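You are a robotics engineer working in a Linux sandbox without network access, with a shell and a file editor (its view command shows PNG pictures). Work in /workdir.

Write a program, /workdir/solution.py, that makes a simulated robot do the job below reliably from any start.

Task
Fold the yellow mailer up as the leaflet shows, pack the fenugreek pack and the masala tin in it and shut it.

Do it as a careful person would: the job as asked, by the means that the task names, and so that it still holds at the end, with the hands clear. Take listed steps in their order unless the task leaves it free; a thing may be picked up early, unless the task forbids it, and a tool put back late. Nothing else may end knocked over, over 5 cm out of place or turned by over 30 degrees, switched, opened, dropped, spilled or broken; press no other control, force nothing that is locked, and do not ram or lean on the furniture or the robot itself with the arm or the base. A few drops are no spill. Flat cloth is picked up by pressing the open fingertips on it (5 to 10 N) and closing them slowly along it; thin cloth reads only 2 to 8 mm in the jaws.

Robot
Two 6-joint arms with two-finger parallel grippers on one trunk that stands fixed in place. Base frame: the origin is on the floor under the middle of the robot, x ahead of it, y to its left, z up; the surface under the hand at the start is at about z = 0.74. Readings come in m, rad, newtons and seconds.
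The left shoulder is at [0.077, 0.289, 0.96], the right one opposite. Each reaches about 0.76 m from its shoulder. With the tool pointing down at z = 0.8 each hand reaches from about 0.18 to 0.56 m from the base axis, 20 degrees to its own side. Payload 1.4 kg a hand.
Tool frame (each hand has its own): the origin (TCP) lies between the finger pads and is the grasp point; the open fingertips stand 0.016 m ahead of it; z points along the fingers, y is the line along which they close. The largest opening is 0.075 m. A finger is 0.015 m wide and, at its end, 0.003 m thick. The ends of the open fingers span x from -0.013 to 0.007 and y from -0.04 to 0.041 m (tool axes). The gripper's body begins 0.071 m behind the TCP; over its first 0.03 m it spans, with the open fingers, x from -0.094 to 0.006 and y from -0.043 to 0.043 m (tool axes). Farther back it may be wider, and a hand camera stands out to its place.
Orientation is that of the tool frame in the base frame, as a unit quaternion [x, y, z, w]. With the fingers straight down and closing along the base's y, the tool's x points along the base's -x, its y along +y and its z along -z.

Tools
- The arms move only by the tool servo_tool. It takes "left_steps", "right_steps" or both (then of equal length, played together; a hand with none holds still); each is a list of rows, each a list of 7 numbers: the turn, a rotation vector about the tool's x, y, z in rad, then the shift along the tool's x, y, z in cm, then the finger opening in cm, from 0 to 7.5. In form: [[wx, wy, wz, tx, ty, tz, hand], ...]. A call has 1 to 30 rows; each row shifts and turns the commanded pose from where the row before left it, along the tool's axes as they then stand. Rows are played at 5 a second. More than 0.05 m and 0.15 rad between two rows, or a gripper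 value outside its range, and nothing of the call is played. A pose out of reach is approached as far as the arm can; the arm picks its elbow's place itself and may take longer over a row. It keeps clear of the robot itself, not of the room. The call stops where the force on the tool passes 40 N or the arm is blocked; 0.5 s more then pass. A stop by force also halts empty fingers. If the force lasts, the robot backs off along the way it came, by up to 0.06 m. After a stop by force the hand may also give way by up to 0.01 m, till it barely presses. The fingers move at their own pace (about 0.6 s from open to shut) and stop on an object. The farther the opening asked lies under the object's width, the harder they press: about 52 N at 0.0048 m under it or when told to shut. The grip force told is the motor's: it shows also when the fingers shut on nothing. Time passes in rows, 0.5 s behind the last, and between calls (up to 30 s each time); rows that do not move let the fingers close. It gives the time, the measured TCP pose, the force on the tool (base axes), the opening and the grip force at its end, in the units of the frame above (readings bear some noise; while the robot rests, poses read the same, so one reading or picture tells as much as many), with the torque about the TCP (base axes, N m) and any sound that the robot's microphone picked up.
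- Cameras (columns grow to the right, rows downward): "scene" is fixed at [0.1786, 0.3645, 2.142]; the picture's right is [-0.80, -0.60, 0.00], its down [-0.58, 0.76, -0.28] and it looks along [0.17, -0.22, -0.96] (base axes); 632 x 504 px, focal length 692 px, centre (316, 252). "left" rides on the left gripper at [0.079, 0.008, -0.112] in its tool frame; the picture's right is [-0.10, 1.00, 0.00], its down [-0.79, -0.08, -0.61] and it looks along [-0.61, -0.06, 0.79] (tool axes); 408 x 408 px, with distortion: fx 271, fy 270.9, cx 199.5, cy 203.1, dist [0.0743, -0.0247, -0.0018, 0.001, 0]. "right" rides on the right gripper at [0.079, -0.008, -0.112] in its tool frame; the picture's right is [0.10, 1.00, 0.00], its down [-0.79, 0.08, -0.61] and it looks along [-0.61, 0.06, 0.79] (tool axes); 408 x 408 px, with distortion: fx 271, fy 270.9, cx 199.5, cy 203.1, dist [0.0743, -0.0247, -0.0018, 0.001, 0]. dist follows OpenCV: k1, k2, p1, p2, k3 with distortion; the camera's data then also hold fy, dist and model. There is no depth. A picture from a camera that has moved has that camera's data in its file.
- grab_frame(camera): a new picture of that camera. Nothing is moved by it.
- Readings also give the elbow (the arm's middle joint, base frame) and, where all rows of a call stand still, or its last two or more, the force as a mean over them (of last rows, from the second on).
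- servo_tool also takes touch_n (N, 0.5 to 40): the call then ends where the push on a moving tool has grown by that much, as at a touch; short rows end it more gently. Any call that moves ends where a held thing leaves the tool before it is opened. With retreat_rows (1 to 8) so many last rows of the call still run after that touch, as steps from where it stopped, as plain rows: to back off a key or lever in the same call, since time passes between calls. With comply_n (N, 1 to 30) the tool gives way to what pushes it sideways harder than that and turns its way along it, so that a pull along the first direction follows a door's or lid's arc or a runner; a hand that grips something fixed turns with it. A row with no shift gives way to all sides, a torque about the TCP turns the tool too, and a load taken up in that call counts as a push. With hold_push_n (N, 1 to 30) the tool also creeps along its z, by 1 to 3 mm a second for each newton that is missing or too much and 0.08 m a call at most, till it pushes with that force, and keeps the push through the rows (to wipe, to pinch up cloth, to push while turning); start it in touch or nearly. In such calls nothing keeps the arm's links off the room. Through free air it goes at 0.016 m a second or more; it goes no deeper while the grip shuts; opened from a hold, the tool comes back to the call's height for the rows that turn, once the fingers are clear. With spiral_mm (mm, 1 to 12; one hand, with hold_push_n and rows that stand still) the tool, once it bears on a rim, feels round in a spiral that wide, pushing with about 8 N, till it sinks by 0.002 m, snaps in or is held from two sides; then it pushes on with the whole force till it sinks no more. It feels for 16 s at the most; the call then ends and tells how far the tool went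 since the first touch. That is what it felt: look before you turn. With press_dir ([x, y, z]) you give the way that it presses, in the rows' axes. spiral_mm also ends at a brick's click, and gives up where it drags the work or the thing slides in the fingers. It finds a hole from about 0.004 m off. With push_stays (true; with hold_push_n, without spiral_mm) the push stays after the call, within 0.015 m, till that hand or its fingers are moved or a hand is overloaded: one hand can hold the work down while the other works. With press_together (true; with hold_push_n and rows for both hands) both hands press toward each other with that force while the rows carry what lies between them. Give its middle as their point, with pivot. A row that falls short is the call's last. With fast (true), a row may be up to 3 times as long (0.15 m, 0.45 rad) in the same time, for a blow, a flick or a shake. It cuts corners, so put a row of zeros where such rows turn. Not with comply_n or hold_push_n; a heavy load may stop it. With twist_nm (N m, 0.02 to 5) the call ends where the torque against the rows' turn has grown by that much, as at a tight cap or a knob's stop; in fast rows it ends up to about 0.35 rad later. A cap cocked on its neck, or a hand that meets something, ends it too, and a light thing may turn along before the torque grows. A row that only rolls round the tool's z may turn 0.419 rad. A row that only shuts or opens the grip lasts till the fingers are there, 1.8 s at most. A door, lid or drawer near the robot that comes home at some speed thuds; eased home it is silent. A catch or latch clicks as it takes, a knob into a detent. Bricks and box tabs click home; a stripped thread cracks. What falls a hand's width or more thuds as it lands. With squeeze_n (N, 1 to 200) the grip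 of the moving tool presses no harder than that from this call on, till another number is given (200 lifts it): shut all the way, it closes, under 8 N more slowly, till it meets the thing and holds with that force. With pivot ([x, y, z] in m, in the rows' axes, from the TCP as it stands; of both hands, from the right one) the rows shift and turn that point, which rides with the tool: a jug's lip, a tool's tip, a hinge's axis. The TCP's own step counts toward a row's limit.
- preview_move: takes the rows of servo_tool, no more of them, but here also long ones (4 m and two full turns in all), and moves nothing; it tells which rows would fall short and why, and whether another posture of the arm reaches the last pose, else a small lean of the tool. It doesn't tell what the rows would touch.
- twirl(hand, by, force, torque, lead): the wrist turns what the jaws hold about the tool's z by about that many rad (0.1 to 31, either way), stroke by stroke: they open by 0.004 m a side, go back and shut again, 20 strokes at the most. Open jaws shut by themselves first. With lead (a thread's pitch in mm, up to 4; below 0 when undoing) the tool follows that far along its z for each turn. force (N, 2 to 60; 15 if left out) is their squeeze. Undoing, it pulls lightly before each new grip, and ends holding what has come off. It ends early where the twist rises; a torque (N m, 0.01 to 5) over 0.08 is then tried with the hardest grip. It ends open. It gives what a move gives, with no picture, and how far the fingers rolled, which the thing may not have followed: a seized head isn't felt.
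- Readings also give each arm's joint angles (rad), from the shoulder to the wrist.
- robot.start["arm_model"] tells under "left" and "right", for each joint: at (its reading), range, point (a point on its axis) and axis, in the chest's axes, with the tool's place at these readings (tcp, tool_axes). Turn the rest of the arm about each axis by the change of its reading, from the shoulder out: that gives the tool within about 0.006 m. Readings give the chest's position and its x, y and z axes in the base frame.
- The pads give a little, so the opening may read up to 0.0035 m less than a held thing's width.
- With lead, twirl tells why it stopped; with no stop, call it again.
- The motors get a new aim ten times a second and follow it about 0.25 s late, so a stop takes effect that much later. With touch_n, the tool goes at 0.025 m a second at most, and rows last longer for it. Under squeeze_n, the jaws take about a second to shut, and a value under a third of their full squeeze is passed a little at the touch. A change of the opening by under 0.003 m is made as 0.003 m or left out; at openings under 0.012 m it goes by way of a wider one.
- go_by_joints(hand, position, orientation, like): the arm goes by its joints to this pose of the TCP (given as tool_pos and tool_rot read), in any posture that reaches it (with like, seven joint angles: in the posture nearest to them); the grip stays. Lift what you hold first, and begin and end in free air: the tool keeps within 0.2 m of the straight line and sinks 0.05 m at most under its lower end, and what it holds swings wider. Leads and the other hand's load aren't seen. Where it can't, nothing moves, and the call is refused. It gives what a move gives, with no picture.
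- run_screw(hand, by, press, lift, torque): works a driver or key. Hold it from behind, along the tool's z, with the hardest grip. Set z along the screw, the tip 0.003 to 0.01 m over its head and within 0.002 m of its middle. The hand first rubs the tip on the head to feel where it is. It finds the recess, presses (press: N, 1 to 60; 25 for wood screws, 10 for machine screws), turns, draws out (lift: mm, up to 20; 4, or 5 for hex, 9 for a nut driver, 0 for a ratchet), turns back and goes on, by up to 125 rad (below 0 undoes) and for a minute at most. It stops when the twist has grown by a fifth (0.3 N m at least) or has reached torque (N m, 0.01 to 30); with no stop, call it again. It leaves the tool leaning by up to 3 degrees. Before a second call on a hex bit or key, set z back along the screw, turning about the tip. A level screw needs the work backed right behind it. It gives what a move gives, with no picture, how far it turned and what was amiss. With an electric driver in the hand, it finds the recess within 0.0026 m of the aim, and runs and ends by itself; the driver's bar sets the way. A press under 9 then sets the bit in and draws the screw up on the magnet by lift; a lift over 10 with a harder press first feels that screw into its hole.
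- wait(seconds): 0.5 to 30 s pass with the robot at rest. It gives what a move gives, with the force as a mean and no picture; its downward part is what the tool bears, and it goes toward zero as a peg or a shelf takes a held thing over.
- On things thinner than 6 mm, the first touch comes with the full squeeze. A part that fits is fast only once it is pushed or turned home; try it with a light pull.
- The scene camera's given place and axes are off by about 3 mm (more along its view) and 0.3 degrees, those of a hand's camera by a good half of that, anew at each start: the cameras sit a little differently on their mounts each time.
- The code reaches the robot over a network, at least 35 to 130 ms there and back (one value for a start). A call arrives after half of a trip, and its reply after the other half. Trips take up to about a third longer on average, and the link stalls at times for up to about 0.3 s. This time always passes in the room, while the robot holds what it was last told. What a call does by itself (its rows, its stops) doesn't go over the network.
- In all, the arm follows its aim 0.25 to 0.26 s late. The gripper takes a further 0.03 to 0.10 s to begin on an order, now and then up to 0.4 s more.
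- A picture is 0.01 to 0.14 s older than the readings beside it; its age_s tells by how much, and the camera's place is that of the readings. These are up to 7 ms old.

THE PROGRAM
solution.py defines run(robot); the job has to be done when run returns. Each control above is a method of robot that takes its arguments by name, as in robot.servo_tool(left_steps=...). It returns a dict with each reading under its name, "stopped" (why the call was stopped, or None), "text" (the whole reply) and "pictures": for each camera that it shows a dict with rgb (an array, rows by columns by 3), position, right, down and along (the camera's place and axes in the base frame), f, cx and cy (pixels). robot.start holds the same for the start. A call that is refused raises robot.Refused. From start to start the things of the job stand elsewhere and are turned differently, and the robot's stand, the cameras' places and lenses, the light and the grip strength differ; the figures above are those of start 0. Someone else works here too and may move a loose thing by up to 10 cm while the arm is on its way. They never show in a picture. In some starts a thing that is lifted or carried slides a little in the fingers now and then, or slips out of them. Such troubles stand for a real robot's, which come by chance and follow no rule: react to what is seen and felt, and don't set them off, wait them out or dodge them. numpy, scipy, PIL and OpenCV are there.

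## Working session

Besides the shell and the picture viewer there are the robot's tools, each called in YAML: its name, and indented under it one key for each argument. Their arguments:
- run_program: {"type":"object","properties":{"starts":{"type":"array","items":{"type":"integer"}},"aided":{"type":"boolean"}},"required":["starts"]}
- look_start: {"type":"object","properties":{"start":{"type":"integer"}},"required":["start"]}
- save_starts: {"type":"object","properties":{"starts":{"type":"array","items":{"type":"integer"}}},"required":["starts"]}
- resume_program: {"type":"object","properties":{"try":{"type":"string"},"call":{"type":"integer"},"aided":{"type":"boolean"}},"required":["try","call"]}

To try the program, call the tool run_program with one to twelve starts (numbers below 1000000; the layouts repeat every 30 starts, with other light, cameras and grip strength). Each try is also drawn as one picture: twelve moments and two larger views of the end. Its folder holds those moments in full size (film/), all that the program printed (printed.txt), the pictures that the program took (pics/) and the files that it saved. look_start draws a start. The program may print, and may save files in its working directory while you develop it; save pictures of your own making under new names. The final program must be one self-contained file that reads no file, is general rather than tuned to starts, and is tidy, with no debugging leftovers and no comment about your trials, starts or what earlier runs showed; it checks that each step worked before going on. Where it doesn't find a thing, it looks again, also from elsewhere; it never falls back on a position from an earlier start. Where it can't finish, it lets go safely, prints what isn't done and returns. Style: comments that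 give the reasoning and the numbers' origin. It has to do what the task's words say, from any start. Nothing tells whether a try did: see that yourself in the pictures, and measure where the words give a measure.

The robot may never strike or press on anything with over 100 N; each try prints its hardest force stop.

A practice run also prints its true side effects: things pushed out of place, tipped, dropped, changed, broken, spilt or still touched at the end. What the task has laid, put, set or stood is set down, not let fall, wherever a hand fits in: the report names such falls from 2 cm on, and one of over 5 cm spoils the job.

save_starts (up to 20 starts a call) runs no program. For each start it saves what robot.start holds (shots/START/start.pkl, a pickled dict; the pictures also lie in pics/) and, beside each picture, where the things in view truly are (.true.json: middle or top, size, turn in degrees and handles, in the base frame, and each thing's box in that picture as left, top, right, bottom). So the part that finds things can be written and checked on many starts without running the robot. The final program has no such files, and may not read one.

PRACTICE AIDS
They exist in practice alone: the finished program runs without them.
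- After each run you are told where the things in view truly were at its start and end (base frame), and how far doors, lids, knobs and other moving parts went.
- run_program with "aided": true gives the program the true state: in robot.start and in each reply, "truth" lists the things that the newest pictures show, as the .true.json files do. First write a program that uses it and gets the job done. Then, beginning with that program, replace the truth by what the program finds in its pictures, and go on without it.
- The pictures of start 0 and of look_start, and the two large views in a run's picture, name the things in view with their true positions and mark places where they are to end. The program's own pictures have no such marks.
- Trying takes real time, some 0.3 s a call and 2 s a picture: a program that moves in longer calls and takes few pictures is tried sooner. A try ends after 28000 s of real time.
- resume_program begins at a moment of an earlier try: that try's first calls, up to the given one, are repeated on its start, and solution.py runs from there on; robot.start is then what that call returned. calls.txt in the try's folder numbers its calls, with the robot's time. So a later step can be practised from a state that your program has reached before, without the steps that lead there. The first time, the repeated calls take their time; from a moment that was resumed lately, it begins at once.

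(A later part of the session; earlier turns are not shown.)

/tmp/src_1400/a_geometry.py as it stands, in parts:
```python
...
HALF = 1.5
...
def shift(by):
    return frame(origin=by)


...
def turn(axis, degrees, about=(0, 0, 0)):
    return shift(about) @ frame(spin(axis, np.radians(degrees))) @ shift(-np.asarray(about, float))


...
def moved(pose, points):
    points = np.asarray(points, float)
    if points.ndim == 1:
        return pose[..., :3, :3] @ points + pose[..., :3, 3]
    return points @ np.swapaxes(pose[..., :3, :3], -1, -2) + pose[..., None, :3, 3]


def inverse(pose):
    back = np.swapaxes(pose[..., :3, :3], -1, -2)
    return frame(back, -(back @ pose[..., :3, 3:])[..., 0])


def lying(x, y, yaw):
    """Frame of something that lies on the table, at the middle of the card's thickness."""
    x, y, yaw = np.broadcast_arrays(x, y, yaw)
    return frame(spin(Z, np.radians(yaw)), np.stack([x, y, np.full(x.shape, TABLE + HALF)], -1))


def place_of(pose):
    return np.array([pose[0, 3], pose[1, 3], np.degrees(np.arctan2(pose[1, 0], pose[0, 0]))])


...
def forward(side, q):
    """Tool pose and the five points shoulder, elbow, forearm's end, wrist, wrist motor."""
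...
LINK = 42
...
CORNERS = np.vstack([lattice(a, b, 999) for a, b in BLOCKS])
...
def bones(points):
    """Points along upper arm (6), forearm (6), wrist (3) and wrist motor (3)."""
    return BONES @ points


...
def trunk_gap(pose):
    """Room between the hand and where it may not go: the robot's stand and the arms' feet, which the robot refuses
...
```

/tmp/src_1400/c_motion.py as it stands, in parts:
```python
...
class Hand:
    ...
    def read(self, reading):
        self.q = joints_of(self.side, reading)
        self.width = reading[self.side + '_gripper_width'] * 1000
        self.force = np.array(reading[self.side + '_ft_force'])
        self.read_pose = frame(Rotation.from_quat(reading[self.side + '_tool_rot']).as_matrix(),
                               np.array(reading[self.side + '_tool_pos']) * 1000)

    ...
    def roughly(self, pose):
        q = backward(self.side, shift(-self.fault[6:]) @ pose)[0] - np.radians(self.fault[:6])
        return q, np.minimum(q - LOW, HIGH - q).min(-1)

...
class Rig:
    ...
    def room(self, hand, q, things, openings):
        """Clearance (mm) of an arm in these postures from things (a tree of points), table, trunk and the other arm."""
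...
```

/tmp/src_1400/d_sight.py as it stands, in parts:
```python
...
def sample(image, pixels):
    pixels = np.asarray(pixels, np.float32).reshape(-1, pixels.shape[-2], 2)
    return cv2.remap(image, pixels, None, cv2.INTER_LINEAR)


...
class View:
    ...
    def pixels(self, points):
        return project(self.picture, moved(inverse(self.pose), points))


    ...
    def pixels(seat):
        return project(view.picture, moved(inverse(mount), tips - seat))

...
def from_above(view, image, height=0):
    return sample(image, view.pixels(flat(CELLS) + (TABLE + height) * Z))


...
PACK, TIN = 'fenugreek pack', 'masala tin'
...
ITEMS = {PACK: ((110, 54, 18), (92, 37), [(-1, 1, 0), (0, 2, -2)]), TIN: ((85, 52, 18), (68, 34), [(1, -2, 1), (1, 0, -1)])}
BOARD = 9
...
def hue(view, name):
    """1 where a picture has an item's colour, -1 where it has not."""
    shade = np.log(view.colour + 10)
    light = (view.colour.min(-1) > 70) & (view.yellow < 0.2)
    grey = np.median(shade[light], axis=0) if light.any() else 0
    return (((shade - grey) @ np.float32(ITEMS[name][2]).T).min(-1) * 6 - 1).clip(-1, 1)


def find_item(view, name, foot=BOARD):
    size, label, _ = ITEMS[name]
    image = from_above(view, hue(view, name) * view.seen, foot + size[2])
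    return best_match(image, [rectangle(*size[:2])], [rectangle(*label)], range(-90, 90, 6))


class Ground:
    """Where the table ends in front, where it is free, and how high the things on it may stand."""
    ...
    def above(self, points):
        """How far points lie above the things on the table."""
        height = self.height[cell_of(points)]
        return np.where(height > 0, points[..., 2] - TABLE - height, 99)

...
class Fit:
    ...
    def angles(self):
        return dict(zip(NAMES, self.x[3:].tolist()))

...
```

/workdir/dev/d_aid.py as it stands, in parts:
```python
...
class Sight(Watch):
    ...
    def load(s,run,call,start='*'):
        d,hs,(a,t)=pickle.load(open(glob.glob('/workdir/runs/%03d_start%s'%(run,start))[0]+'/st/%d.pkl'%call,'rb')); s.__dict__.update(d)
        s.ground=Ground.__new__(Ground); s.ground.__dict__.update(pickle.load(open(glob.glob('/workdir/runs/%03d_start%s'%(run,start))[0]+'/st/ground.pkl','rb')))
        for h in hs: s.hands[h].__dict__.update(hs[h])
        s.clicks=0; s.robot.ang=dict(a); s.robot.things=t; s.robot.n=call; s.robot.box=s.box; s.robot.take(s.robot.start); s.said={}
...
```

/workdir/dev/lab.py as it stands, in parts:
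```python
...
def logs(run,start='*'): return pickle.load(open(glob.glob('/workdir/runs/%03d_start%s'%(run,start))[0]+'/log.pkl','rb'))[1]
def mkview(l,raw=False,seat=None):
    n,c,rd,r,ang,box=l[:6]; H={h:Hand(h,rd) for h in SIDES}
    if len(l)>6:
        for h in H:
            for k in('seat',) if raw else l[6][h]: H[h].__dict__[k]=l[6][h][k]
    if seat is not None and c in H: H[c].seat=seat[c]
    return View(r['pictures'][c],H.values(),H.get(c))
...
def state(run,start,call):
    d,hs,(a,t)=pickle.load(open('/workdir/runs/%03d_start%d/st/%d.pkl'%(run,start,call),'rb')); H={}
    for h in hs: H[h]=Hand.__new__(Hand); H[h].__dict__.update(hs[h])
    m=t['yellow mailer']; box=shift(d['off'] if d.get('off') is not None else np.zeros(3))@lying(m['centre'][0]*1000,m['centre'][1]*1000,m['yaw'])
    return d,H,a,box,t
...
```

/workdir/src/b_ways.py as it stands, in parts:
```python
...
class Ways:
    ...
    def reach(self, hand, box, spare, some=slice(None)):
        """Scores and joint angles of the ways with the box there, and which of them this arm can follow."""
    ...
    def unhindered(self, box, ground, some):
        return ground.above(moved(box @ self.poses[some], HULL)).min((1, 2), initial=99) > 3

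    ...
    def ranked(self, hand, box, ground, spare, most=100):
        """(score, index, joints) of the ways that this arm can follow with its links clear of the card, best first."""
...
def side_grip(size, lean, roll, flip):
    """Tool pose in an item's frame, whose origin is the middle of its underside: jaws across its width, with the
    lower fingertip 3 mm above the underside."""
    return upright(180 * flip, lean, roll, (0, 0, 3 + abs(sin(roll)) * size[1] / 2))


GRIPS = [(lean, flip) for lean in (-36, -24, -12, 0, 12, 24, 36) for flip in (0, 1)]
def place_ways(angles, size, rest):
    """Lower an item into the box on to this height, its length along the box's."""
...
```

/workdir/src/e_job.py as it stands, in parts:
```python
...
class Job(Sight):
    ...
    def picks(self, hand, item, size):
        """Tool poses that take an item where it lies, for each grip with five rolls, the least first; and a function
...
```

```bash
cd /workdir; cp -r src /tmp/src_096; cat dev/d_aid.py | head -120; grep -n "packed" -A6 runs/096_start48/out.txt | cut -c1-170 | head -50
```

```text
# ---- development stand-in for the sight layer: box pose and angles from the truth
import sys,os,glob,pickle; sys.path.insert(0,'/workdir')
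sys.path.insert(0,'/workdir/dev')
import card as _card, vis0 as _vis
np.set_printoptions(precision=1,suppress=True,linewidth=170)
_out=open('out.txt','w'); LOG=[]
def note(*a): print(*[x for x in a if x is not None],file=_out,flush=True)
def _short(n): return ''.join(w[0] for w in n.split()).upper()
def _old(n): return {'flap':'TF','floor':'B'}.get(n,_short(n.replace('wing','lid wing')))
class Spy:
    def __init__(s,robot): s.r=robot; s.start=robot.start; s.Refused=robot.Refused; s.n=0; s.ang={}; s.things={}; s.box=None; s.tilt=None; s.take(robot.start); s.last=robot.start
    def take(s,r):
        for t in r.get('truth',[]):
            k=t['name'].replace('yellow mailer ','').replace('lid wing','wing').replace('tuck ',''); s.things[k]=t
            if 'now' in t: s.ang[k]=t['now']
            if k=='yellow mailer': s.tilt=t.get('tilt'); s.z=t['centre'][2]*1000; fl=s.ang['floor']=(s.tilt or 0)*((s.tilt or 0)>6); s.box=lying(t['centre'][0]*1000,t['centre'][1]*1000,t['yaw'])@shift((0,-61.5*(1-cos(fl)),0))
    def __getattr__(s,k):
        def call(**kw):
            r=getattr(s.r,k)(**kw); s.n+=1; s.take(r)
            if k=='grab_frame': LOG.append((s.n,kw['camera'],{a:b for a,b in s.last.items() if a!='pictures'},r,dict(s.ang),s.box))
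            else:
                s.last=r; extra=[l for l in r['text'].split('\n') if not l.startswith(('t:','left_','right_','left joints','right joints','chest','stops so'))]
                if extra or r['stopped']: note(s.n,'!!',extra)
            return r
        return call
def dryview(st):
    pic=dict(st['pictures']['scene']); v=View(pic,[Hand(h,st) for h in SIDES]); box=lying(*find_blank(v)[1])
    m=cv2.dilate((v.seen<.5).astype(np.uint8),disc(6))>0; ring=v.pixels(moved(box,np.array([(-200,180,0),(200,180,0),(-160,290,0),(160,290,0),(-210,110,0),(210,110,0.)])))
    pic['rgb']=pic['rgb'].copy(); pic['rgb'][m&(v.yellow<.4)]=np.median(sample(pic['rgb'],ring[None])[0],0)
    v=View(pic,[]); v.yellow=View(st['pictures']['scene'],[]).yellow; return v
class Sight(Watch):
    loud=True; said={}; off=None
    def keep(s):
        os.makedirs('st',exist_ok=True); d={k:v for k,v in s.__dict__.items() if k not in('robot','hands','ground')}
        if getattr(s,'dry',0): return
        if s.ground is not None and not os.path.exists('ground.pkl'+str(id(s.ground))): open('ground.pkl'+str(id(s.ground)),'w'); pickle.dump(s.ground.__dict__,open('st/ground.pkl','wb'))
        pickle.dump((d,{h:v.__dict__ for h,v in s.hands.items()},(s.robot.ang,s.robot.things)),open('st/%d.pkl'%s.robot.n,'wb'))
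    def load(s,run,call,start='*'):
        d,hs,(a,t)=pickle.load(open(glob.glob('/workdir/runs/%03d_start%s'%(run,start))[0]+'/st/%d.pkl'%call,'rb')); s.__dict__.update(d)
        s.ground=Ground.__new__(Ground); s.ground.__dict__.update(pickle.load(open(glob.glob('/workdir/runs/%03d_start%s'%(run,start))[0]+'/st/ground.pkl','rb')))
        for h in hs: s.hands[h].__dict__.update(hs[h])
        s.clicks=0; s.robot.ang=dict(a); s.robot.things=t; s.robot.n=call; s.robot.box=s.box; s.robot.take(s.robot.start); s.said={}
    def tell(s,P): z=-P[:3,2]; return '[%.0f %.0f %.0f h%.0f l%.0f,%.0f]'%(*moved(P,TIP),np.degrees(np.arctan2(P[1,0],P[0,0])),np.degrees(np.arcsin(z[0])),np.degrees(np.arcsin(z[1])))
    def news(s):
        r=s.robot; o=[]
        if r.box is None: return ''
        d=place_of(inverse(s.box)@shift(np.zeros(3) if s.off is None else s.off)@r.box)
        if abs(d).max()>3.5: o.append('B(%.0f %.0f %.0f)'%tuple(d))
        if getattr(r,'tilt',None): o.append('tilt%s'%r.tilt)
        ch={k:v for k,v in r.ang.items() if abs(v-s.said.get(k,0))>1.5}; s.said={**s.said,**ch}
        return ' '.join(o+['%s=%.0f'%(_old(k),v) for k,v in ch.items()])
    fine=0; snap=()
    def move(s,hand,stops,*a,**k):
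        if s.fine and len(stops)>4 and not getattr(s,'dry',0):
            for i in range(0,len(stops),s.fine):
                s.move(hand,stops[i:i+s.fine],*a,**{**k,'hold':0})
                for c in s.snap: s.robot.grab_frame(camera=hand.side if c=='w' else c)
            return
        try: super().move(hand,stops,*a,**k)
        finally:
            s.keep(); n=s.news()
            if (s.loud and not getattr(s,'dry',0)) or ('=' in n and not getattr(s,'quiet',0)): note(s.robot.n,hand.side[0],'%.0f %.0f %.0f'%tuple(moved(s.at(hand),TIP)),'F %.0f %.0f %.0f'%tuple(hand.force@s.box[:3,:3]),'w%.0f'%hand.width,n)
    def travel(s,hand,*a,**k): n=s.robot.n; super().travel(hand,*a,**k); s.keep()
    def route(s,hand,end,opening):
        try:
            t=__import__('time').process_time(); w=super().route(hand,end,opening); t=__import__('time').process_time()-t
            if t>2 or len(w)>4: note(' route legs',len(w),'%.1f s'%t)
            return w
        except Trouble:
            th=moved(s.box,cloud(s.angles)); th=th[th[:,2]>TABLE+4]
            for q,w in((hand.goal,hand.opening),(end,opening)):
                P,pt=hand.placed(q); loc=moved(inverse(P),th)
                note(' route',s.tell(inverse(s.box)@P),'room %.0f body %.0f finger %.0f links %.0f trunk %.0f joint %.0f arms %.0f'%(s.room(hand,q[None],cKDTree(th),np.array([w]))[0],body_gap(loc).min(),finger_gap(loc,w).min(),cKDTree(th).query(bones(pt)[6:])[0].min()-40,trunk_gap(P)+15,np.minimum(q-LOW,HIGH-q).min()*300,arms_gap(hand.side,q,s.hands[other(hand.side)].q)))
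            raise
    def wait(s,t):
        super().wait(t); s.keep(); n=s.news()
        if '=' in n: note(s.robot.n,'wait',n)
    def view(s,camera):
        if getattr(s,'dry',0): return dryview(s.robot.start) if camera=='scene' else None
        v=super().view(camera); LOG[-1]+=({h:dict(x.__dict__) for h,x in s.hands.items()},s.box,dict(s.angles)); return v
    def wrong(s):
        r=s.robot
        if not r.ang: return ' '.join('%s~%.0f'%(_old(k),v) for k,v in s.angles.items() if abs(v-s.known0.get(k,0))>4)
        return ' '.join('!%s~%.0f/%.0f'%(_old(k),v,r.ang.get(k,0)) for k,v in s.angles.items() if abs(v-r.ang.get(k,0))>7 and not(k.endswith(WALL_PARTS[1:]) and s.locked(k.split()[0])))
    def survey(s,least=.5):
        if getattr(s,'dry',0):
            s.angles={k:np.float64(v) for k,v in s.angles.items()}; s.loose=set(); s.robot.box=s.box; s.robot.ang.update(s.angles); f=True; note(s.robot.n,'==')
        else:
            s.known0=s.known; f=super().survey(least)
            if f and s.off is None and s.robot.box is not None: s.off=s.box[:3,3]-s.robot.box[:3,3]
            note(s.robot.n,'== t=%.0f'%s.robot.last['t'],place_of(s.box),'q%.0f'%(f.quality()*100) if f else 'NOFIT',s.news(),s.wrong(),*[n[0] for n in sorted(s.packed)])
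        s.keep(); return f
    def truly(s,name):
        t=s.robot.things[name]; return shift(np.array(t['centre'])*1000-9*Z)@turn(Z,t['yaw'])
    def spot(s,name,camera,foot):
        if getattr(s,'dry',0): return s.truly(name)
        M=super().spot(name,camera,foot)
        if name in s.robot.things: note(' item seen',camera,M if M is None else place_of(inverse(s.truly(name))@M))
        return M
    def take_stock(s,v):
        if v is not None: super().take_stock(v)
    def look(s,hand):
        if getattr(s,'dry',0): return
        a,b=inverse(s.box)@hand.pose(),s.box; f=super().look(hand); s.keep(); d=moved(s.at(hand),TIP)-moved(a,TIP)
        if f is None or f.quality()<.6 or abs(d).max()>6: note(s.robot.n,'look',hand.side[0],d,'q%.0f of %d'%(f.quality()*100,len(f.met)) if f else 'NOFIT')
    def play(s,hand,rows,*a,**k):
        super().play(hand,rows,*a,**k)
        if getattr(s,'hist',None) is not None: s.hist.append(((hand.goal-hand.q)@levers(hand.side,hand.q,TIP)@s.box[:3,:3]*1000).round().astype(int).tolist())
    def settle(s,hand,*a,**k):
        s.hist=[((hand.goal-hand.q)@levers(hand.side,hand.q,TIP)@s.box[:3,:3]*1000).round().astype(int).tolist()]; super().settle(hand,*a,**k)
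        if len(s.hist)>2: note(s.robot.n,'settle',str(s.hist).replace(' ',''))
        s.hist=None
def which(g):
    from util import load
    p=[t for t in g.robot.start['truth'] if t['name']=='yellow mailer'][0]['centre'] if g.robot.start['truth'] else None
    return int(sys.argv[1]) if p is None else min(range(30),key=lambda s:min([np.linalg.norm(np.subtract(t['centre'],p)) for t in __import__('json').load(open(glob.glob('/workdir/shots/%d/pics/*scene.true.json'%s)[0]))['things'] if t['name']=='yellow mailer']+[9]))
237:-- fenugreek pack not packed 0
238- item seen scene
239- item seen left [ 13.4   2.1 177. ]
240-TROUBLE no way to get at it
241-421 == t=847 [415.9 166.1 -91.4] q93  
242:-- fenugreek pack not packed 1
243- item seen scene
244- item seen left [  9.9   4.  177. ]
245-TROUBLE no way to get at it
246-430 == t=855 [415.8 166.1 -91.4] q93  
247:-- fenugreek pack not packed 2
248- item seen scene
249- item seen left [ -11.6    5.9 -177. ]
250-TROUBLE no way to get at it
251-439 == t=864 [415.8 166.1 -91.4] q92  
252:-- fenugreek pack not packed 3
253- item seen scene
254- item seen left [   9.9    4.  -177. ]
255-TROUBLE no way to get at it
256-448 == t=873 [415.9 166.  -91.4] q93  
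257:-- fenugreek pack not packed 4
258- item seen scene
259- item seen left [   9.9    4.  -177. ]
260-TROUBLE no way to get at it
261-457 == t=882 [415.9 166.1 -91.4] q92  
262:-- fenugreek pack not packed 5
263- item seen scene
264- item seen left [ -11.6    5.9 -177. ]
265-TROUBLE no way to get at it
266-466 == t=890 [415.8 166.  -91.3] q92  
267:TROUBLE fenugreek pack not packed
```

```bash
cd /workdir; cat src/d_watch.py; grep -n "class Ground" -A62 src/d_sight.py
```

```text
# ---------------------------------------------------------------- keeping track of the box
FRONT, BACK = 'front wall', 'back wall'
LONG = ('floor', BACK, 'lid')
ROLLED = [(90, 90, 90), (78, 80, 80), (66, 75, 70)] + [(outer, top, inner) for outer in (4, 18, 32, 42, 52, 62) for top, inner in (
    (22, 3), (38, 5), (38, 25), (38, 45), (38, 66), (52, 20), (52, 60))]


class Watch(Rig):
    """Finds the box's place and the angles of its creases.  known: the angles at the last survey; loose: the creases
    that have been worked on since."""

    def __init__(self, robot):
        super().__init__(robot)
        self.known, self.clutter, self.packed = dict(self.angles), 0, set()

    def expect(self, changes):
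        self.angles.update(changes)
        self.loose |= set(changes)

    def angle(self, *names):
        return float(sum(self.angles[name] for name in names))

    def locked(self, side):
        return self.angle(side + ' wall top', side + ' inner wall') > 165 and self.angle(side + ' outer wall') > 84

    def view(self, camera):
        picture, hand = self.robot.grab_frame(camera=camera)['pictures'][camera], self.hands.get(camera)
        view = View(picture, self.hands.values(), hand)
        if not hand:
            view.card *= 1 - self.clutter
        elif hand.width > 60 and (seat := seat_of(view)) is not None:
            hand.seats.append(seat)
            hand.seat = np.median(hand.seats, axis=0)
            view = View(picture, self.hands.values(), hand)
        return view

    def options(self, name, angles, loose):
        """The states to choose from for a crease."""
        now = angles[name]
        if name == 'floor':
            lifted = np.arange(0, 58, 4) if BACK in loose else np.arange(-6, 7, 3) + angles[BACK]
            return [{'floor': tilt, BACK: angle} for angle in lifted for tilt in {0, angle * (8 < angle < 58)}] * bool(min(lifted) < 50)
        if name in LONG:
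            wide = np.arange(-10, 101, 4) if name in loose else np.arange(-15, 16, 3) + now
            return [{name: angle} for angle in wide] * bool(angles['floor'] == 0 and (name in loose or angles[BACK] > 8))
        if name.endswith('outer wall') and (name in loose or 8 < now < 80):
            names = [name.split()[0] + part for part in WALL_PARTS]
            raised = [(angle, *(angles[part] * (part not in loose) for part in names[1:])) for angle in range(0, 80, 7)]
            return [dict(zip(names, state)) for state in raised + ROLLED * (names[1] in loose)]
        if name in loose and not name.endswith(WALL_PARTS):
            return [{name: angle} for angle in range(-7, 106, 7)]
        return [{name: now + by} for by in (-14, -7, 7, 14)] * bool(name == FRONT and now > 15)

    def spreads(self, angles, bent):
        """A crease that has never been bent lies flat to within a degree, and a locked wall holds its ears square."""
        fixed = [side + part for side in SIDES for part in (*WALL_PARTS, ' front ear', ' back ear')
                 if angles[side + ' wall top'] > 84 and angles[side + ' outer wall'] > 84]
        return [0.01 if name in fixed or (name == 'floor' and angles[name] == 0)
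                else bent if abs(angles[name]) > 3 or (name == 'lid' and angles[BACK] > 50) else 1 for name in NAMES]

    def locate(self, views, place, angles, loose, far):
        """Silhouettes give the rough place and state, edges set the hands' cameras right, and then all is done again."""
        fit = Fit(views, place, angles)
        fit.slide(far, range(-far // 16 * 4, far // 4 + 1, 4))
        for closely in (False, True):
            for name in NAMES:
                if options := self.options(name, fit.angles(), loose):
                    fit.scan(options, closely and name not in LONG)
            if not closely:
                fit.slide(25, range(-4, 5, 2))
            reaches = (8, 6, 4, 3, 2, 2) if closely else (40, 30) * (not all(hand.sighted for hand in self.hands.values())) + (20, 14, 10, 6, 4, 3)
            fit.trust([6, 6, 2] + self.spreads(fit.angles(), 5 if closely else 3)).refine(reaches)
        return fit

    def survey(self, least=0.5):
        """Look with all three cameras.  A good fit meets 75 to 95 % of its edge points and a wrong one under 40 %; then
        the search is widened, and carried on from the best so far."""
        views, fits = [self.view(camera) for camera in ('scene', *SIDES)], []
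        bent = self.loose | {name for name in NAMES if abs(self.known[name]) > 3} | {FRONT, BACK}
        for angles, loose, far in ((self.angles, self.loose, 128), (self.known, self.loose, 32), (self.angles, self.loose, 16), (self.known, bent, 128),
                                   (None, bent, 32), (self.angles, bent, 256), (None, NAMES, 32)):
            best = max(fits, key=Fit.quality, default=None)
            if best and best.quality() > 0.68:
                break
            with suppress(Trouble):
                start = (best.x[:3], best.angles()) if best and not angles else (place_of(self.box), angles or self.angles)
                fits.append(self.locate(views, *start, loose, far))
        best = max(fits, key=Fit.quality, default=None)
        if best and best.quality() > least:
            self.adopt(best)
            return best

    def adopt(self, fit):
        self.box, self.angles, self.loose = lying(*fit.x[:3]), fit.angles(), set()
        self.angles['floor'] = self.angles[BACK] * (self.angles['floor'] > 4)
        for side in filter(self.locked, SIDES):
            self.angles.update({side + part: 90 for part in (*WALL_PARTS, ' front ear', ' back ear')})
        self.known = dict(self.angles)
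        for k, view in enumerate(fit.views):
            if view.rider and fit.quality(k) > 0.45:
                view.rider.learn(*fit.found_error(k))
            view.pose = fit.camera(k)
            self.take_stock(view)

    def look(self, hand):
        """A close look from where a hand is about to work.  Holding the box shifts it by some millimetres."""
        view, fits = self.view(hand.side), []
        for reaches in ((24, 16, 10, 6, 4, 3, 2, 2), (60, 45, 30, 20, 14, 10, 6, 4, 3, 2)):
            with suppress(Trouble):
                fit = Fit([view], place_of(self.box), self.angles).trust([3, 3, 1.2] + self.spreads(self.angles, 4)).refine(reaches)
                if fit.quality() > 0.45:
                    self.box = lying(*fit.x[:3])
                    hand.learn(*fit.found_error(0))
                    return fit
        fit = Fit([self.view('scene')], place_of(self.box), self.angles)
        fit.slide(128, range(-32, 33, 4))
        if (abs(fit.x[:3] - place_of(self.box)) > (15, 15, 6)).any():
            raise Trouble('the box has moved')

    def spot(self, name, camera, foot):
        """Pose of an item's underside as a camera shows it, or None."""
        score, place = find_item(self.view(camera), name, foot)
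        return lying(*place) @ shift((foot - HALF) * Z) if score > SURE else None

    def take_stock(self, view):
        """An item is in the box once 4 square centimetres of its colour have shown between the walls."""
        spots = moved(self.box, flat(lattice((-86, -52), (86, 52), 4)) + 25 * Z)
        eye, panels = view.pose[:3, 3], self.box @ folded(self.angles)
        spots = spots[first_hit(panels, eye, unit(spots - eye))[1] > np.linalg.norm(spots - eye, axis=1)]
        for name in ITEMS if len(spots) and all(map(self.locked, SIDES)) else ():
            if (sample(hue(view, name) * view.seen, view.pixels(spots)[None]) > 0.3).sum() * 4 ** 2 > 400:
                self.packed.add(name)
165:class Ground:
166-    """Where the table ends in front, where it is free, and how high the things on it may stand."""
167-
168-    def __init__(self, view, box, items):
169-        blank = cv2.dilate(footprint(OUTLINE.values(), place_of(box)), disc(3))
170-        known = from_above(view, view.seen) > 0.99
171-        colour = cv2.GaussianBlur(np.log(from_above(view, view.colour) + 10), (0, 0), 1)
172-        tint = colour - np.median(colour[known & (cv2.dilate(blank, disc(6)) > blank)], axis=0)
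173-        # The bare table changes only slowly in brightness, under soft shadows, and hardly at all in tint.
174-        busy = (np.hypot(*np.gradient(colour.mean(-1))) > 0.04) | (np.ptp(tint, axis=-1) > 0.25)
175-        plain = cv2.morphologyEx((known & ~busy) | blank, cv2.MORPH_OPEN, disc(3))
176-        labels = cv2.connectedComponents(plain, connectivity=4)[1]
177-        free = labels == labels[cell_of(box[:3, 3])]
178-        bright = free & (tint.mean(-1) > -0.4)
179-        first = bright.argmax(0)
180-        columns = np.flatnonzero(bright.any(0) & known[np.maximum(first - 5, 0), range(len(first))])
181-        self.edge = min(np.percentile(np.r_[CELLS[first[columns], 0, 0], box[0, 3]], 30) - 8, box[0, 3] - 90)
182-        front = CELLS[..., 0] < self.edge + 25
183-        margin = cv2.distanceTransform((free | front).astype(np.uint8), cv2.DIST_L2, 3) * CELL
184-        things = cv2.morphologyEx((known & busy & ~free & ~front).astype(np.uint8), cv2.MORPH_CLOSE, disc(5))
185-        # The board with what lies on it stands 27 mm high, cloths and the leaflet's lower part up to 120 mm.
186-        low = np.min([np.linalg.norm(CELLS - place[:2], axis=-1) for place in items], 0, initial=999) < 135
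187-        self.roof = np.where(margin > 3, -99, np.where(low, 42, 999))
188-        self.height = cv2.dilate(cv2.morphologyEx(things, cv2.MORPH_OPEN, disc(3)) * np.where(low, 28, 120).astype(np.uint8), disc(2))
189-
190-    def above(self, points):
191-        """How far points lie above the things on the table."""
192-        height = self.height[cell_of(points)]
193-        return np.where(height > 0, points[..., 2] - TABLE - height, 99)
194-
195-    def bears(self, box, angles):
196-        """Whether the box can lie there: its floor on the table and all of it clear of other things."""
197-        points = moved(box, cloud(angles)[::3])
198-        corners = moved(box, flat(OUTLINE['floor']))
199-        return (corners[..., 0].min(-1) > self.edge - 10) & (points[..., 2] - TABLE > self.roof[cell_of(points)]).all(-1)
200-
201-
202-# ---------------------------------------------------------------- fitting the box to pictures
203-SLOTS = [anticlockwise([(s * 94, t * 18), (s * 100, t * 18), (s * 100, t * 45), (s * 94, t * 45)])[::-1]
204-         for s in (1, -1) for t in (1, -1)]
205-
206-
207-def lineage(name):
208-    return [name] + lineage(PANELS[name][0]) if name else []
209-
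210-
211-def edge_table():
212-    """Points on the panels' outlines, their outward normals, their panels and the panel joined there (-1: cut edge)."""
213-    rows = []
214-    for name, outline in [*OUTLINE.items(), *(('floor', slot) for slot in SLOTS)]:
215-        for point, normal in zip(*rim(outline, 5)):
216-            u, v = abs(point[0]), point[1]
217-            # The thumb notch and the locking tabs are not in the outlines.
218-            if (u < 12 and v < -120) or (u > 234 and 16 < abs(v) < 47):
219-                continue
220-            joined = [INDEX[to] for to in NAMES if to != name and outside(to, point + normal) < 0]
221-            rows.append((point, normal, INDEX[name], (joined + [-1])[0] if outline is OUTLINE[name] else -1))
222-    return [np.array(column) for column in zip(*rows)]
223-
224-
225-EDGE_POINT, EDGE_NORMAL, EDGE_PANEL, EDGE_JOINED = edge_table()
226-RIDES_ON = np.array([[to in lineage(name) for to in NAMES] for name in NAMES])
227-CREASE_POINT, _, CREASE_AXIS = map(np.array, zip(*[crease(name) for name in NAMES]))
```

```bash
cd /workdir; sed -n 1,164p src/d_sight.py
```

```text
# ---------------------------------------------------------------- pictures
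def project(picture, local):
    """Pixels of points given in the camera's axes."""
    x, y = np.moveaxis(local[..., :2] / np.maximum(local[..., 2:], 1e-3), -1, 0)
    if picture.get('dist') is not None:
        k1, k2, p1, p2, k3 = picture['dist']
        r2 = np.minimum(x * x + y * y, 1.6)
        gain = 1 + k1 * r2 + k2 * r2 ** 2 + k3 * r2 ** 3
        x, y = x * gain + 2 * p1 * x * y + p2 * (r2 + 2 * x * x), y * gain + p1 * (r2 + 2 * y * y) + 2 * p2 * x * y
    return np.stack([picture['f'] * x + picture['cx'], picture.get('fy', picture['f']) * y + picture['cy']], -1)


def sample(image, pixels):
    pixels = np.asarray(pixels, np.float32).reshape(-1, pixels.shape[-2], 2)
    return cv2.remap(image, pixels, None, cv2.INTER_LINEAR)


def disc(radius):
    return cv2.getStructuringElement(cv2.MORPH_ELLIPSE, (2 * radius + 1,) * 2)


def camera_pose(picture):
    axes = Rotation.from_matrix(np.array([picture[key] for key in ('right', 'down', 'along')]).T).as_matrix()
    return frame(axes, np.array(picture['position']) * 1000)


def hand_parts(opening):
    """Convex pieces of the hand, each as its corners."""
    sections = finger_points(opening).reshape(2, len(FINGER), 4, 3)
    return [finger[i:i + 2].reshape(-1, 3) for finger in sections for i in range(len(FINGER) - 1)] \
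        + list(CORNERS.reshape(len(BLOCKS), 8, 3))


class View:
    """A picture with its camera's pose; seen is 1 where neither arm is in the way."""

    def __init__(self, picture, hands, rider=None):
        self.picture, self.pose, self.rider = picture, camera_pose(picture), rider
        if rider:
            self.pose = rider.pose() @ shift(rider.seat) @ inverse(rider.read_pose) @ self.pose
        self.colour = cv2.GaussianBlur(picture['rgb'].astype(np.float32), (0, 0), 0.6)
        red, green, blue = np.moveaxis(self.colour, -1, 0)
        self.yellow = np.clip((np.minimum(red, green * 1.25) - blue) / (np.maximum(red, green) * 0.6 + 90), 0, 1)
        hidden = np.zeros(red.shape, np.uint8)
        for hand in hands:
            parts = [moved(hand.pose(), part) for part in [hand.load] + hand_parts(hand.width)]
            if hand is rider:
                parts = parts[:-len(BLOCKS) + 1]
                hidden[300:] = 1
            else:
                joints = hand.placed(hand.q)[1]
                ball = unit(lattice(-np.ones(3), np.ones(3), 0.7)) * 55
                parts += [np.vstack([a + ball, b + ball]) for a, b in zip(joints, joints[1:])]
            for part in parts:
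                local = moved(inverse(self.pose), part)
                local = local[local[:, 2] > 15]
                if len(local):
                    cv2.fillConvexPoly(hidden, cv2.convexHull(project(picture, local).round().astype(np.int32)), 1)
        self.seen = 1 - cv2.dilate(hidden, disc(7 if rider else 4)).astype(np.float32)
        self.card = ((self.yellow - 0.33) * 8).clip(-1, 1) * self.seen
        self.layers = np.dstack([self.yellow, np.log(red + green + 30), self.seen])
        self.pivot = (rider.pose() if rider else self.pose)[:3, 3]
        self.doubt = rider.spread() if rider else np.eye(6) / 1e6

    def pixels(self, points):
        return project(self.picture, moved(inverse(self.pose), points))


def fingertip(view, near):
    """Pixel of the dark point that juts up into a light patch of the picture, or None."""
    (x, y), zoom = near.round().astype(int), 4
    patch = cv2.resize(view.picture['rgb'][y - 16:y + 24, x - 16:x + 16, :2].mean(-1).astype(np.float32), None,
                       fx=zoom, fy=zoom, interpolation=cv2.INTER_CUBIC)
    dark, light = np.percentile(patch, 3), np.median(patch[:20])
    mask = cv2.morphologyEx((patch < (dark + light) / 2).astype(np.uint8), cv2.MORPH_OPEN, np.ones((7, 7), np.uint8))
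    labels = cv2.connectedComponents(mask)[1]
    rows, columns = np.nonzero(labels == np.bincount(labels[-1], minlength=2)[1:].argmax() + 1)
    if light - dark < 50 or not len(rows) or rows.min() < 2:
        return None
    return np.array([x - 16.5 + (columns[rows < rows.min() + 4 * zoom].mean() + 0.5) / zoom, y - 16.5 + rows.min() / zoom])


def seat_of(view):
    """How far a hand's camera sits from its given place (tool axes), by where it sees the open fingertips; or None."""
    hand = view.rider
    mount = inverse(hand.read_pose) @ camera_pose(view.picture)
    tips = np.array([(6.5, s * (hand.width / 2 + 1.5), 15.3) for s in (-1, 1)])

    def pixels(seat):
        return project(view.picture, moved(inverse(mount), tips - seat))

    found = [fingertip(view, near) for near in pixels(np.zeros(3))]
    if any(one is None for one in found):
        return None
    fit = least_squares(lambda seat: (pixels(seat) - found).ravel(), np.zeros(3))
    return fit.x if abs(fit.fun).max() < 1.2 and abs(fit.x).max() < 7 else None


# ---------------------------------------------------------------- the table
CELL, FIRST_CELL = 4, np.array([100, -700])
CELLS = np.stack(np.meshgrid(np.arange(100, 900, CELL), np.arange(-700, 800, CELL), indexing='ij'), -1)


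def from_above(view, image, height=0):
    return sample(image, view.pixels(flat(CELLS) + (TABLE + height) * Z))


def cell_of(points):
    index = np.round((points[..., :2] - FIRST_CELL) / CELL).astype(int)
    return tuple(np.moveaxis(np.clip(index, 0, np.array(CELLS.shape[:2]) - 1), -1, 0))


def footprint(outlines, place, shape=CELLS.shape[:2], first=FIRST_CELL):
    mask = np.zeros(shape, np.uint8)
    for outline in outlines:
        corners = (moved(lying(*place), flat(outline))[:, 1::-1] - first[::-1]) / CELL
        cv2.fillConvexPoly(mask, np.round(corners * 16).astype(np.int32), 1, shift=4)
    return mask


def best_match(image, outlines, holes, yaws):
    """(score, place) of the shape that is most like 1 in an image from above, with -1 in its holes and around it."""
    half, best = int(np.linalg.norm(np.vstack(outlines), axis=1).max() / CELL) + 5, (-1, None)
    image = np.pad(image, half)
    for yaw in yaws:
        whole, hole = (footprint(shapes, (0, 0, yaw), (2 * half + 1,) * 2, np.full(2, -half * CELL)).astype(np.float32)
                       for shapes in (outlines, holes))
        inner = whole - hole
        around = cv2.dilate(whole, disc(3)) - inner
        pattern = (inner / inner.sum() - around / around.sum()) / 2
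        _, score, _, (j, i) = cv2.minMaxLoc(cv2.matchTemplate(image, pattern, cv2.TM_CCORR))
        best = max(best, (score, (*CELLS[i, j], yaw)))
    return best[0], np.array(best[1], float)


def find_blank(view):
    return best_match(from_above(view, view.card), list(OUTLINE.values()), [], range(-180, 180, 4))


def rectangle(length, width):
    return np.array([(-1, -1), (1, -1), (1, 1), (-1, 1)]) * (length, width) / 2


PACK, TIN = 'fenugreek pack', 'masala tin'
# Length, width and height; the white label's length and width; weights of log red, green and blue that pick out the colour.
ITEMS = {PACK: ((110, 54, 18), (92, 37), [(-1, 1, 0), (0, 2, -2)]), TIN: ((85, 52, 18), (68, 34), [(1, -2, 1), (1, 0, -1)])}
BOARD = 9
SURE = 0.25


def hue(view, name):
    """1 where a picture has an item's colour, -1 where it has not."""
    shade = np.log(view.colour + 10)
    light = (view.colour.min(-1) > 70) & (view.yellow < 0.2)
    grey = np.median(shade[light], axis=0) if light.any() else 0
    return (((shade - grey) @ np.float32(ITEMS[name][2]).T).min(-1) * 6 - 1).clip(-1, 1)


def find_item(view, name, foot=BOARD):
    size, label, _ = ITEMS[name]
    image = from_above(view, hue(view, name) * view.seen, foot + size[2])
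    return best_match(image, [rectangle(*size[:2])], [rectangle(*label)], range(-90, 90, 6))
```

```bash
cd /workdir; cat > /tmp/p48.py <<'E'
exec(open('/workdir/dev/lab.py').read())
def note(*a): print(*a)
Sight=Watch
exec(open('/workdir/src/e_job.py').read())
d,H,a,box,t=state(96,48,421)
g=Job.__new__(Job); g.__dict__.update(d); g.hands=H; g.ground=Ground.__new__(Ground); g.ground.__dict__.update(pickle.load(open('/workdir/runs/096_start48/st/ground.pkl','rb')))
it=t[PACK]; item=shift(np.array(it['centre'])*1000-9*Z)@turn(Z,it['yaw']); print(place_of(item),place_of(box), t[TIN]['centre'],t[TIN]['yaw'])
size=ITEMS[PACK][0]
for side,hand in H.items():
    poses = item @ np.array([[side_grip(size, lean, roll, flip) for roll in (0, 5, -5, 10, -10)] for lean, flip in GRIPS])
    stops = np.stack([poses, shift(60 * Z) @ poses], 2)
    print(side,'margin',(hand.roughly(stops)[1].min(2).max(1)*100).round()); print(' trunk',trunk_gap(stops).min(2).max(1)); print(' ground',g.ground.above(moved(poses, CORNERS)).min(2).max(1))
    print(' free',g.picks(hand,item,size)[1](g.box).any(1)*1)
    w=place_ways(g.angles,size,HALF); print(' place',sorted({w.details[i] for s,i,q in w.ranked(hand,g.box,g.ground,.08,999)}))
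L=[l for l in logs(96,48) if 405<l[0]<422]
for l in L: print(l[0],l[1])
v=[mkview(l) for l in L if l[1]=='scene'][-1]; print(find_item(v,PACK,BOARD),find_item(v,TIN,BOARD))
cv2.imwrite('/workdir/v/a.png',cv2.resize(np.hstack([v.picture['rgb'][...,::-1],(v.picture['rgb'][...,::-1]*(.3+.7*(v.seen>.5))[...,None]).astype(np.uint8)]),None,fx=1.2,fy=1.2))
E
python3 /tmp/p48.py
```

```text
[ 360. -187.  117.] [414.9 165.7 -91. ] [0.444, -0.144, 0.758] 117.0
left margin [ -43. -101.  -27.  -99.  -12.  -97.  -12.  -96.  -12.  -95.   34.  -95.   91.  -96.]
 trunk [156.5 144.1 155.7 132.5 154.9 121.6 147.4 112.6 134.5 105.3 125.5 100.  117.4  96.9]
 ground [-32.9 -40.  -25.4 -30.2  55.5  -2.5  55.7  55.7  -2.5  55.5  11.2  52.4 -40.   -0.2]
 free [0 0 0 0 0 0 0 0 0 0 1 0 0 0]
 place []
right margin [71. 20. 82. 33. 83. 44. 75. 53. 66. 65. 58. 76. 48. 85.]
 trunk [156.5 144.1 155.7 132.5 154.9 121.6 147.4 112.6 134.5 105.3 125.5 100.  117.4  96.9]
 ground [-32.9 -40.  -25.4 -30.2  55.5  -2.5  55.7  55.7  -2.5  55.5  11.2  52.4 -40.   -0.2]
 free [0 0 0 0 1 0 1 1 0 1 1 1 0 0]
 place []
410 scene
411 left
412 right
413 scene
414 left
419 scene
420 left
421 right
(0.11750435829162598, array([228., 352., -90.])) (0.6391192674636841, array([ 436., -140.,  -60.]))
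```

View /workdir/v/a.png

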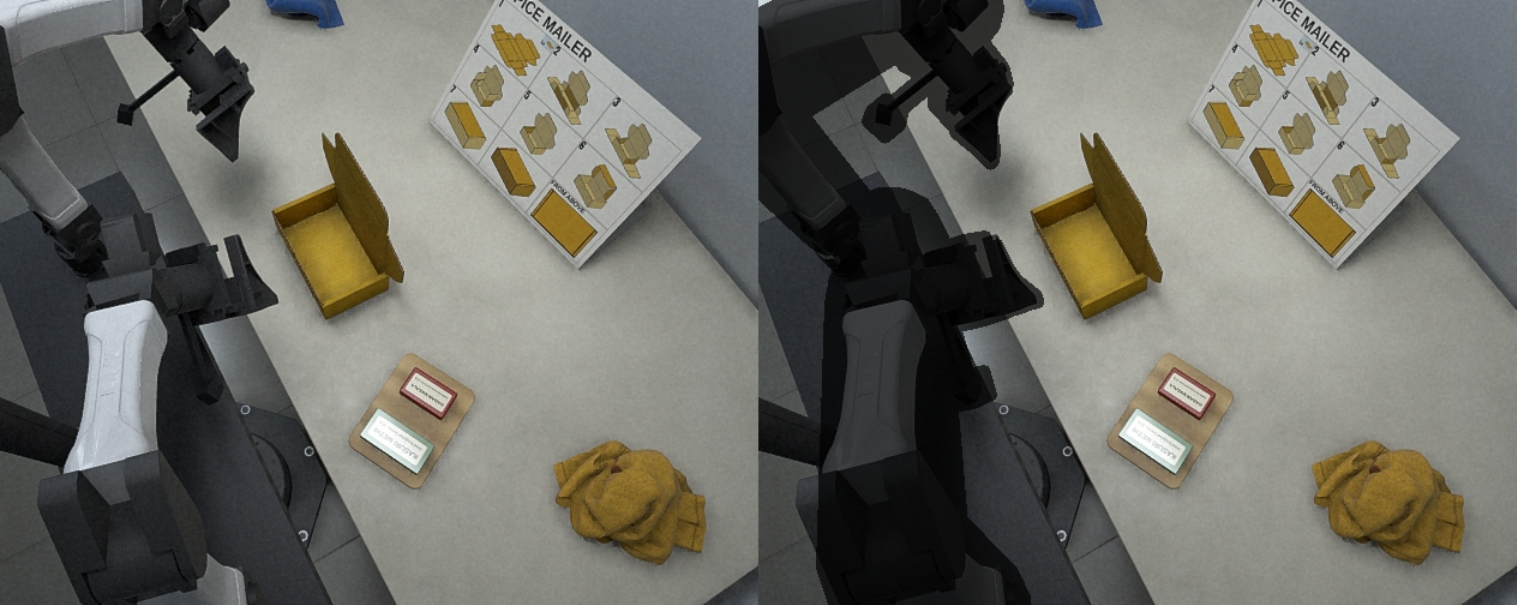

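```bash
cd /workdir; cat >> /tmp/p48.py <<'E'
print({k:round(v) for k,v in g.angles.items()})
w=place_ways(g.angles,size,HALF); print(len(w.poses),w.room.max(),sorted(set(w.details)))
for side,hand in H.items():
    s,q,good=w.reach(hand,g.box,.08); print(side,len(good),w.unhindered(g.box,g.ground,good).sum())
    links = moved(inverse(g.box), bones(forward(side, q[good])[1])[..., 8:, :])
    if len(good): print(np.min([tree.query(links[:, i])[0].min(-1) for i, tree in enumerate(w.trees)], 0) - LINK)
pix=v.pixels(moved(item,np.array([(0,23,18),(0,-23,18),(50,0,18),(0,0,18),(30,-27,9),(0,27,9.)])))
print(sample(v.colour,pix[None]),sample(hue(v,PACK),pix[None]))
im=cv2.cvtColor((g.ground.height*2).astype(np.uint8),cv2.COLOR_GRAY2BGR); im[...,2]=np.clip(g.ground.roof,0,120)
cv2.imwrite('/workdir/v/a.png',cv2.resize(np.vstack([im,from_above(v,v.picture['rgb'])[...,::-1]])[:, ::-1],None,fx=2,fy=2))
E
python3 /tmp/p48.py | tail -12
```

```text
60 6.014025968663834 [1, 3, 5, 6, 7, 8, 10, 12]
left 46 46
[-38.7 -36.4 -33.3 -39.8 -34.2 -31.1 -27.7 -24.9 -24.9 -26.1 -29.  -27.6 -32.4 -31.9 -35.2 -35.  -29.6 -23.4 -30.1 -35.6 -31.2 -25.1 -31.6 -23.4 -30.1 -35.  -29.6 -25.1
 -31.6 -35.6 -31.2 -29.  -27.6 -24.9 -24.9 -26.1 -35.2 -32.4 -31.9 -33.3 -27.7 -39.8 -34.2 -31.1 -38.7 -36.4]
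right 4 4
[-26.7 -23.5 -26.7 -23.5]
[[[214.2 226.6 222.2]
  [134.6 136.8 117.2]
  [249.1 252.4 250. ]
  [243.1 245.1 240.1]
  [145.7 136.8 111.2]
  [215.6 229.3 224.3]]] [[-1.  -0.9 -1.  -1.  -1.  -1. ]]
```

```bash
cd /workdir; python3 /tmp/p48.py | grep floor; sed -n 170,237p runs/096_start48/out.txt | grep -v settle| cut -c1-140
```

```text
{'floor': 0, 'front wall': 90, 'back wall': 90, 'lid': -3, 'flap': 2, 'left front ear': 90, 'left back ear': 90, 'left outer wall': 90, 'left wall top': 90, 'left inner wall': 90, 'left wing': -2, 'right front ear': 90, 'right back ear': 90, 'right outer wall': 90, 'right wall top': 90, 'right inner wall': 90, 'right wing': 1}
329 r 98 -17 28 F 3 -4 4 w33 RWT=97 RIW=62
330 r 97 -11 22 F 2 -3 2 w33 RIW=64
331 r 101 -3 23 F -0 -0 1 w9 ROW=90 RWT=73 RIW=107
332 r 101 -7 19 F 3 -3 17 w9 
333 !! ['heard: click, click']
333 r 98 -6 19 F 8 -7 16 w12 RWT=80 RIW=100
334 r 100 -2 22 F -3 2 1 w9 
335 r 94 -43 79 F -2 4 0 w30 
336 r 101 -10 80 F -1 -0 2 w0 
341 r 98 -13 70 F -0 -0 5 w0 
342 r 98 -15 67 F 1 -2 13 w0 
343 r 98 -16 66 F 2 -3 16 w0 RWT=84 RIW=96
344 r 97 -16 66 F 2 -3 16 w0 
345 r 97 -16 66 F 3 -4 17 w0 
346 r 97 -11 82 F -0 0 -3 w0 
347 l -87 -66 85 F 1 -1 -2 w44 
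352 == t=729 [417.6 198.5 -75.4] q92 BW=88 
-- left wall not locked 0
drag [417.6 198.5 -75.4] [420. 200. -85.]
356 l 45 -66 40 F 0 0 1 w44 
357 l 46 -65 39 F 1 -0 4 w3 
358 l 36 -69 40 F 4 1 0 w3 B(1 2 -10)
359 l 50 -69 86 F -1 -0 -2 w44 
363 == t=752 [419.3 198.5 -84.9] q93  
plan 1.16 left room 10 [74 -64 76 h3 l45,-2] [-195 -28 55 h-67 l-37,-31]
366 r 49 -63 47 F 4 -2 1 w45 
367 r 51 -65 43 F 0 0 15 w3 tilt1
nudge ('left wing', (-134, 195)) [-134 53 134 h0 l-0,-10]
370 l -135 49 131 F 0 -0 1 w0 tilt1
371 l -134 72 126 F 0 -6 -1 w0 LLW=-6 L=-4
  more 0.4
372 l -134 73 127 F 0 -5 0 w0 
  more 0.8
373 l -133 75 126 F 0 -5 -1 w0 
  more 0.9
374 l -133 75 127 F -0 -3 -1 w0 
375 l -135 61 178 F -0 -0 -1 w0 LLW=-2 L=-2
378 l -111 -29 95 F -3 1 0 w25 LFE=90 LOW=90 LWT=6 LIW=5 LBE=90
379 l -113 -27 90 F -4 1 2 w41 LWT=10 LIW=8
380 l -108 -25 84 F -3 -1 4 w56 LWT=20 LIW=13
381 l -101 -25 79 F -3 3 2 w59 LWT=34
382 l -96 -25 69 F -1 1 2 w59 LWT=52
383 l -97 -25 66 F -1 2 2 w53 LWT=61
384 l -101 -26 59 F -1 3 2 w48 LOW=82 LWT=85 LIW=11
385 l -101 -25 58 F -2 3 2 w42 LFE=88 LOW=80 LWT=93
386 l -100 -26 58 F -2 1 3 w39 
387 l -95 -24 54 F -2 -5 9 w36 LWT=74 LIW=43
388 l -91 -24 42 F -1 -3 2 w33 LOW=88 LWT=88 LIW=48
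389 l -92 -23 33 F -0 -2 3 w33 LWT=98 LIW=49
390 l -95 -18 24 F -0 -3 3 w33 LIW=60
391 l -101 -13 22 F -1 -4 13 w10 LFE=90 LOW=90 LWT=74 LIW=106
392 l -100 -16 20 F -2 -1 21 w10 
393 !! ['heard: click, click']
393 l -100 -16 19 F -6 -6 21 w12 LWT=81 LIW=99
394 l -101 -11 23 F -0 -0 -2 w10 
395 l -95 -37 92 F -0 2 0 w30 tilt1
396 l -96 -15 77 F 1 1 1 w0 tilt1
401 l -98 -11 66 F 0 -2 7 w0 LIW=97
402 l -98 -13 64 F 0 -1 14 w0 LWT=85 LIW=94
403 l -98 -15 61 F 1 -1 18 w0 LWT=95 LIW=86
404 l -98 -15 61 F 1 -0 19 w0 
405 l -98 -16 61 F 1 -0 18 w0 
406 l -99 -3 94 F -0 0 -2 w0 tilt1
407 r 77 -71 80 F -2 4 -2 w44 B(32 -5 -5) RWT=90 RIW=90
412 == t=835 [416.  166.1 -91.4] q93  
-- fenugreek pack not packed 0
```

```bash
cd /workdir; for s in 42 45 46 47 49 50 51 52 53; do echo -n "$s: "; sed -n '/pack not packed/,/wing not/p' runs/096_start$s/out.txt | grep -E "^drag|^plan" | cut -c1-62 | tr '\n' '|'; echo; done
cat >> /tmp/p48.py <<'E'
print('MAP')
for side,hand in H.items():
  for x in (330,420):
    for yaw in range(-135,-50,15):
        print(side,x,yaw,' '.join('%4.1f'%r[0][0] if (r:=w.ranked(hand,lying(x,y,yaw),g.ground,.08)) else '   -' for y in range(-40,330,40)))
E
python3 /tmp/p48.py | sed -n '/MAP/,$p'
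```

```text
42: drag [389.   99.2 -95. ] [ 400.  160. -115.]|plan 0.76 right room 6 [0 -8 45 h8 l24,3]|plan 1.20 right room 9 [0 -8 54 h-0 l24,-0]|plan 1.23 right room 9 [0 -8 54 h-0 l24,-0]|
45: drag [372.6 159.6 -98. ] [ 360.  120. -125.]|plan 1.32 right room 6 [0 0 45 h-0 l12,-0]|plan 1.54 right room 10 [0 -8 54 h-0 l24,-0]|
46: drag [432.2 164.8 -82.6] [ 360.  120. -115.]|plan 0.94 right room 4 [0 -8 45 h-0 l12,-0]|plan 1.50 right room 11 [0 -8 54 h-0 l12,-0]|
47: plan 1.17 right room 5 [0 -0 45 h-0 l24,-0]|plan 1.61 right room 10 [0 -8 54 h-0 l24,-0]|
49: drag [ 383.8  167.6 -105.4] [ 380.  160. -125.]|plan 1.22 right room 6 [0 -0 45 h-0 l24,-0]|plan 1.62 right room 11 [0 -8 54 h0 l24,-0]|
50: plan 1.25 right room 6 [0 -0 45 h-0 l24,-0]|plan 1.63 right room 11 [0 -8 54 h-0 l24,-0]|
51: drag [ 389.8  148.2 -102.3] [ 380.  160. -105.]|plan 1.23 right room 6 [0 -0 45 h-0 l24,-0]|drag [ 380.6  157.4 -105. ] [ 460.   40. -125.]|plan 1.81 right room 11 [0 -8 54 h-0 l12,-0]|
52: drag [390.4 177.9 -93.8] [ 380.  160. -125.]|plan 1.16 right room 5 [0 -0 45 h-0 l24,-0]|drag [ 375.1  161.4 -124.4] [ 300.   40. -125.]|plan 1.99 right room 12 [0 -8 54 h0 l-0,-0]|
53: drag [378.9 164.4 -95.3] [ 380.  160. -115.]|plan 1.21 right room 6 [0 -0 45 h-0 l24,-0]|drag [ 381.4  160.7 -115. ] [ 360.    0. -125.]|plan 1.88 right room 11 [0 -8 54 h0 l-0,-0]|
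MAP
left 330 -135    -    -    -    -    -    -    -    -    -    -
left 330 -120    -    -    -    -    -    -    -    -    -    -
left 330 -105    -    -    -    -    -    -    -    -    -    -
left 330 -90  0.9  0.9  0.6    -    -    -    -    -    -    -
left 330 -75  1.0  1.4  1.3  1.2  1.0  0.6    -    -    -    -
left 330 -60  1.5  1.5  1.5  1.5  1.4  1.3  1.1  0.6    -    -
left 420 -135    -    -    -    -    -    -    -    -    -    -
left 420 -120    -    -    -    -    -    -    -    -    -    -
left 420 -105    -    -    -    -    -    -    -    -    -    -
left 420 -90    -    -    -    -    -    -    -    -    -    -
left 420 -75  1.0  1.0  1.1  0.9    -    -    -    -    -    -
left 420 -60  1.2  1.3  1.5  1.4  1.3  1.1  0.8    -    -    -
right 330 -135  1.4  1.4  1.3  1.2  1.2  1.0  0.8  0.3    -    -
right 330 -120  1.1  1.2  1.2  1.1  1.1  1.1  1.1  0.9    -    -
right 330 -105    -    -  0.5  0.3  0.5  0.2  0.3  0.2    -    -
right 330 -90    -    -    -    -    -    -    -    -    -    -
right 330 -75    -    -    -    -    -    -    -    -    -    -
right 330 -60    -    -    -    -    -    -    -    -    -    -
right 420 -135  1.0  1.1  1.2  1.1  1.1  0.9  0.8    -    -    -
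right 420 -120  0.4  0.3  0.6  0.4  0.6  0.5  0.6    -    -    -
right 420 -105    -    -    -    -    -    -    -    -    -    -
right 420 -90    -    -    -    -    -    -    -    -    -    -
right 420 -75    -    -    -    -    -    -    -    -    -    -
right 420 -60    -    -    -    -    -    -    -    -    -    -
```

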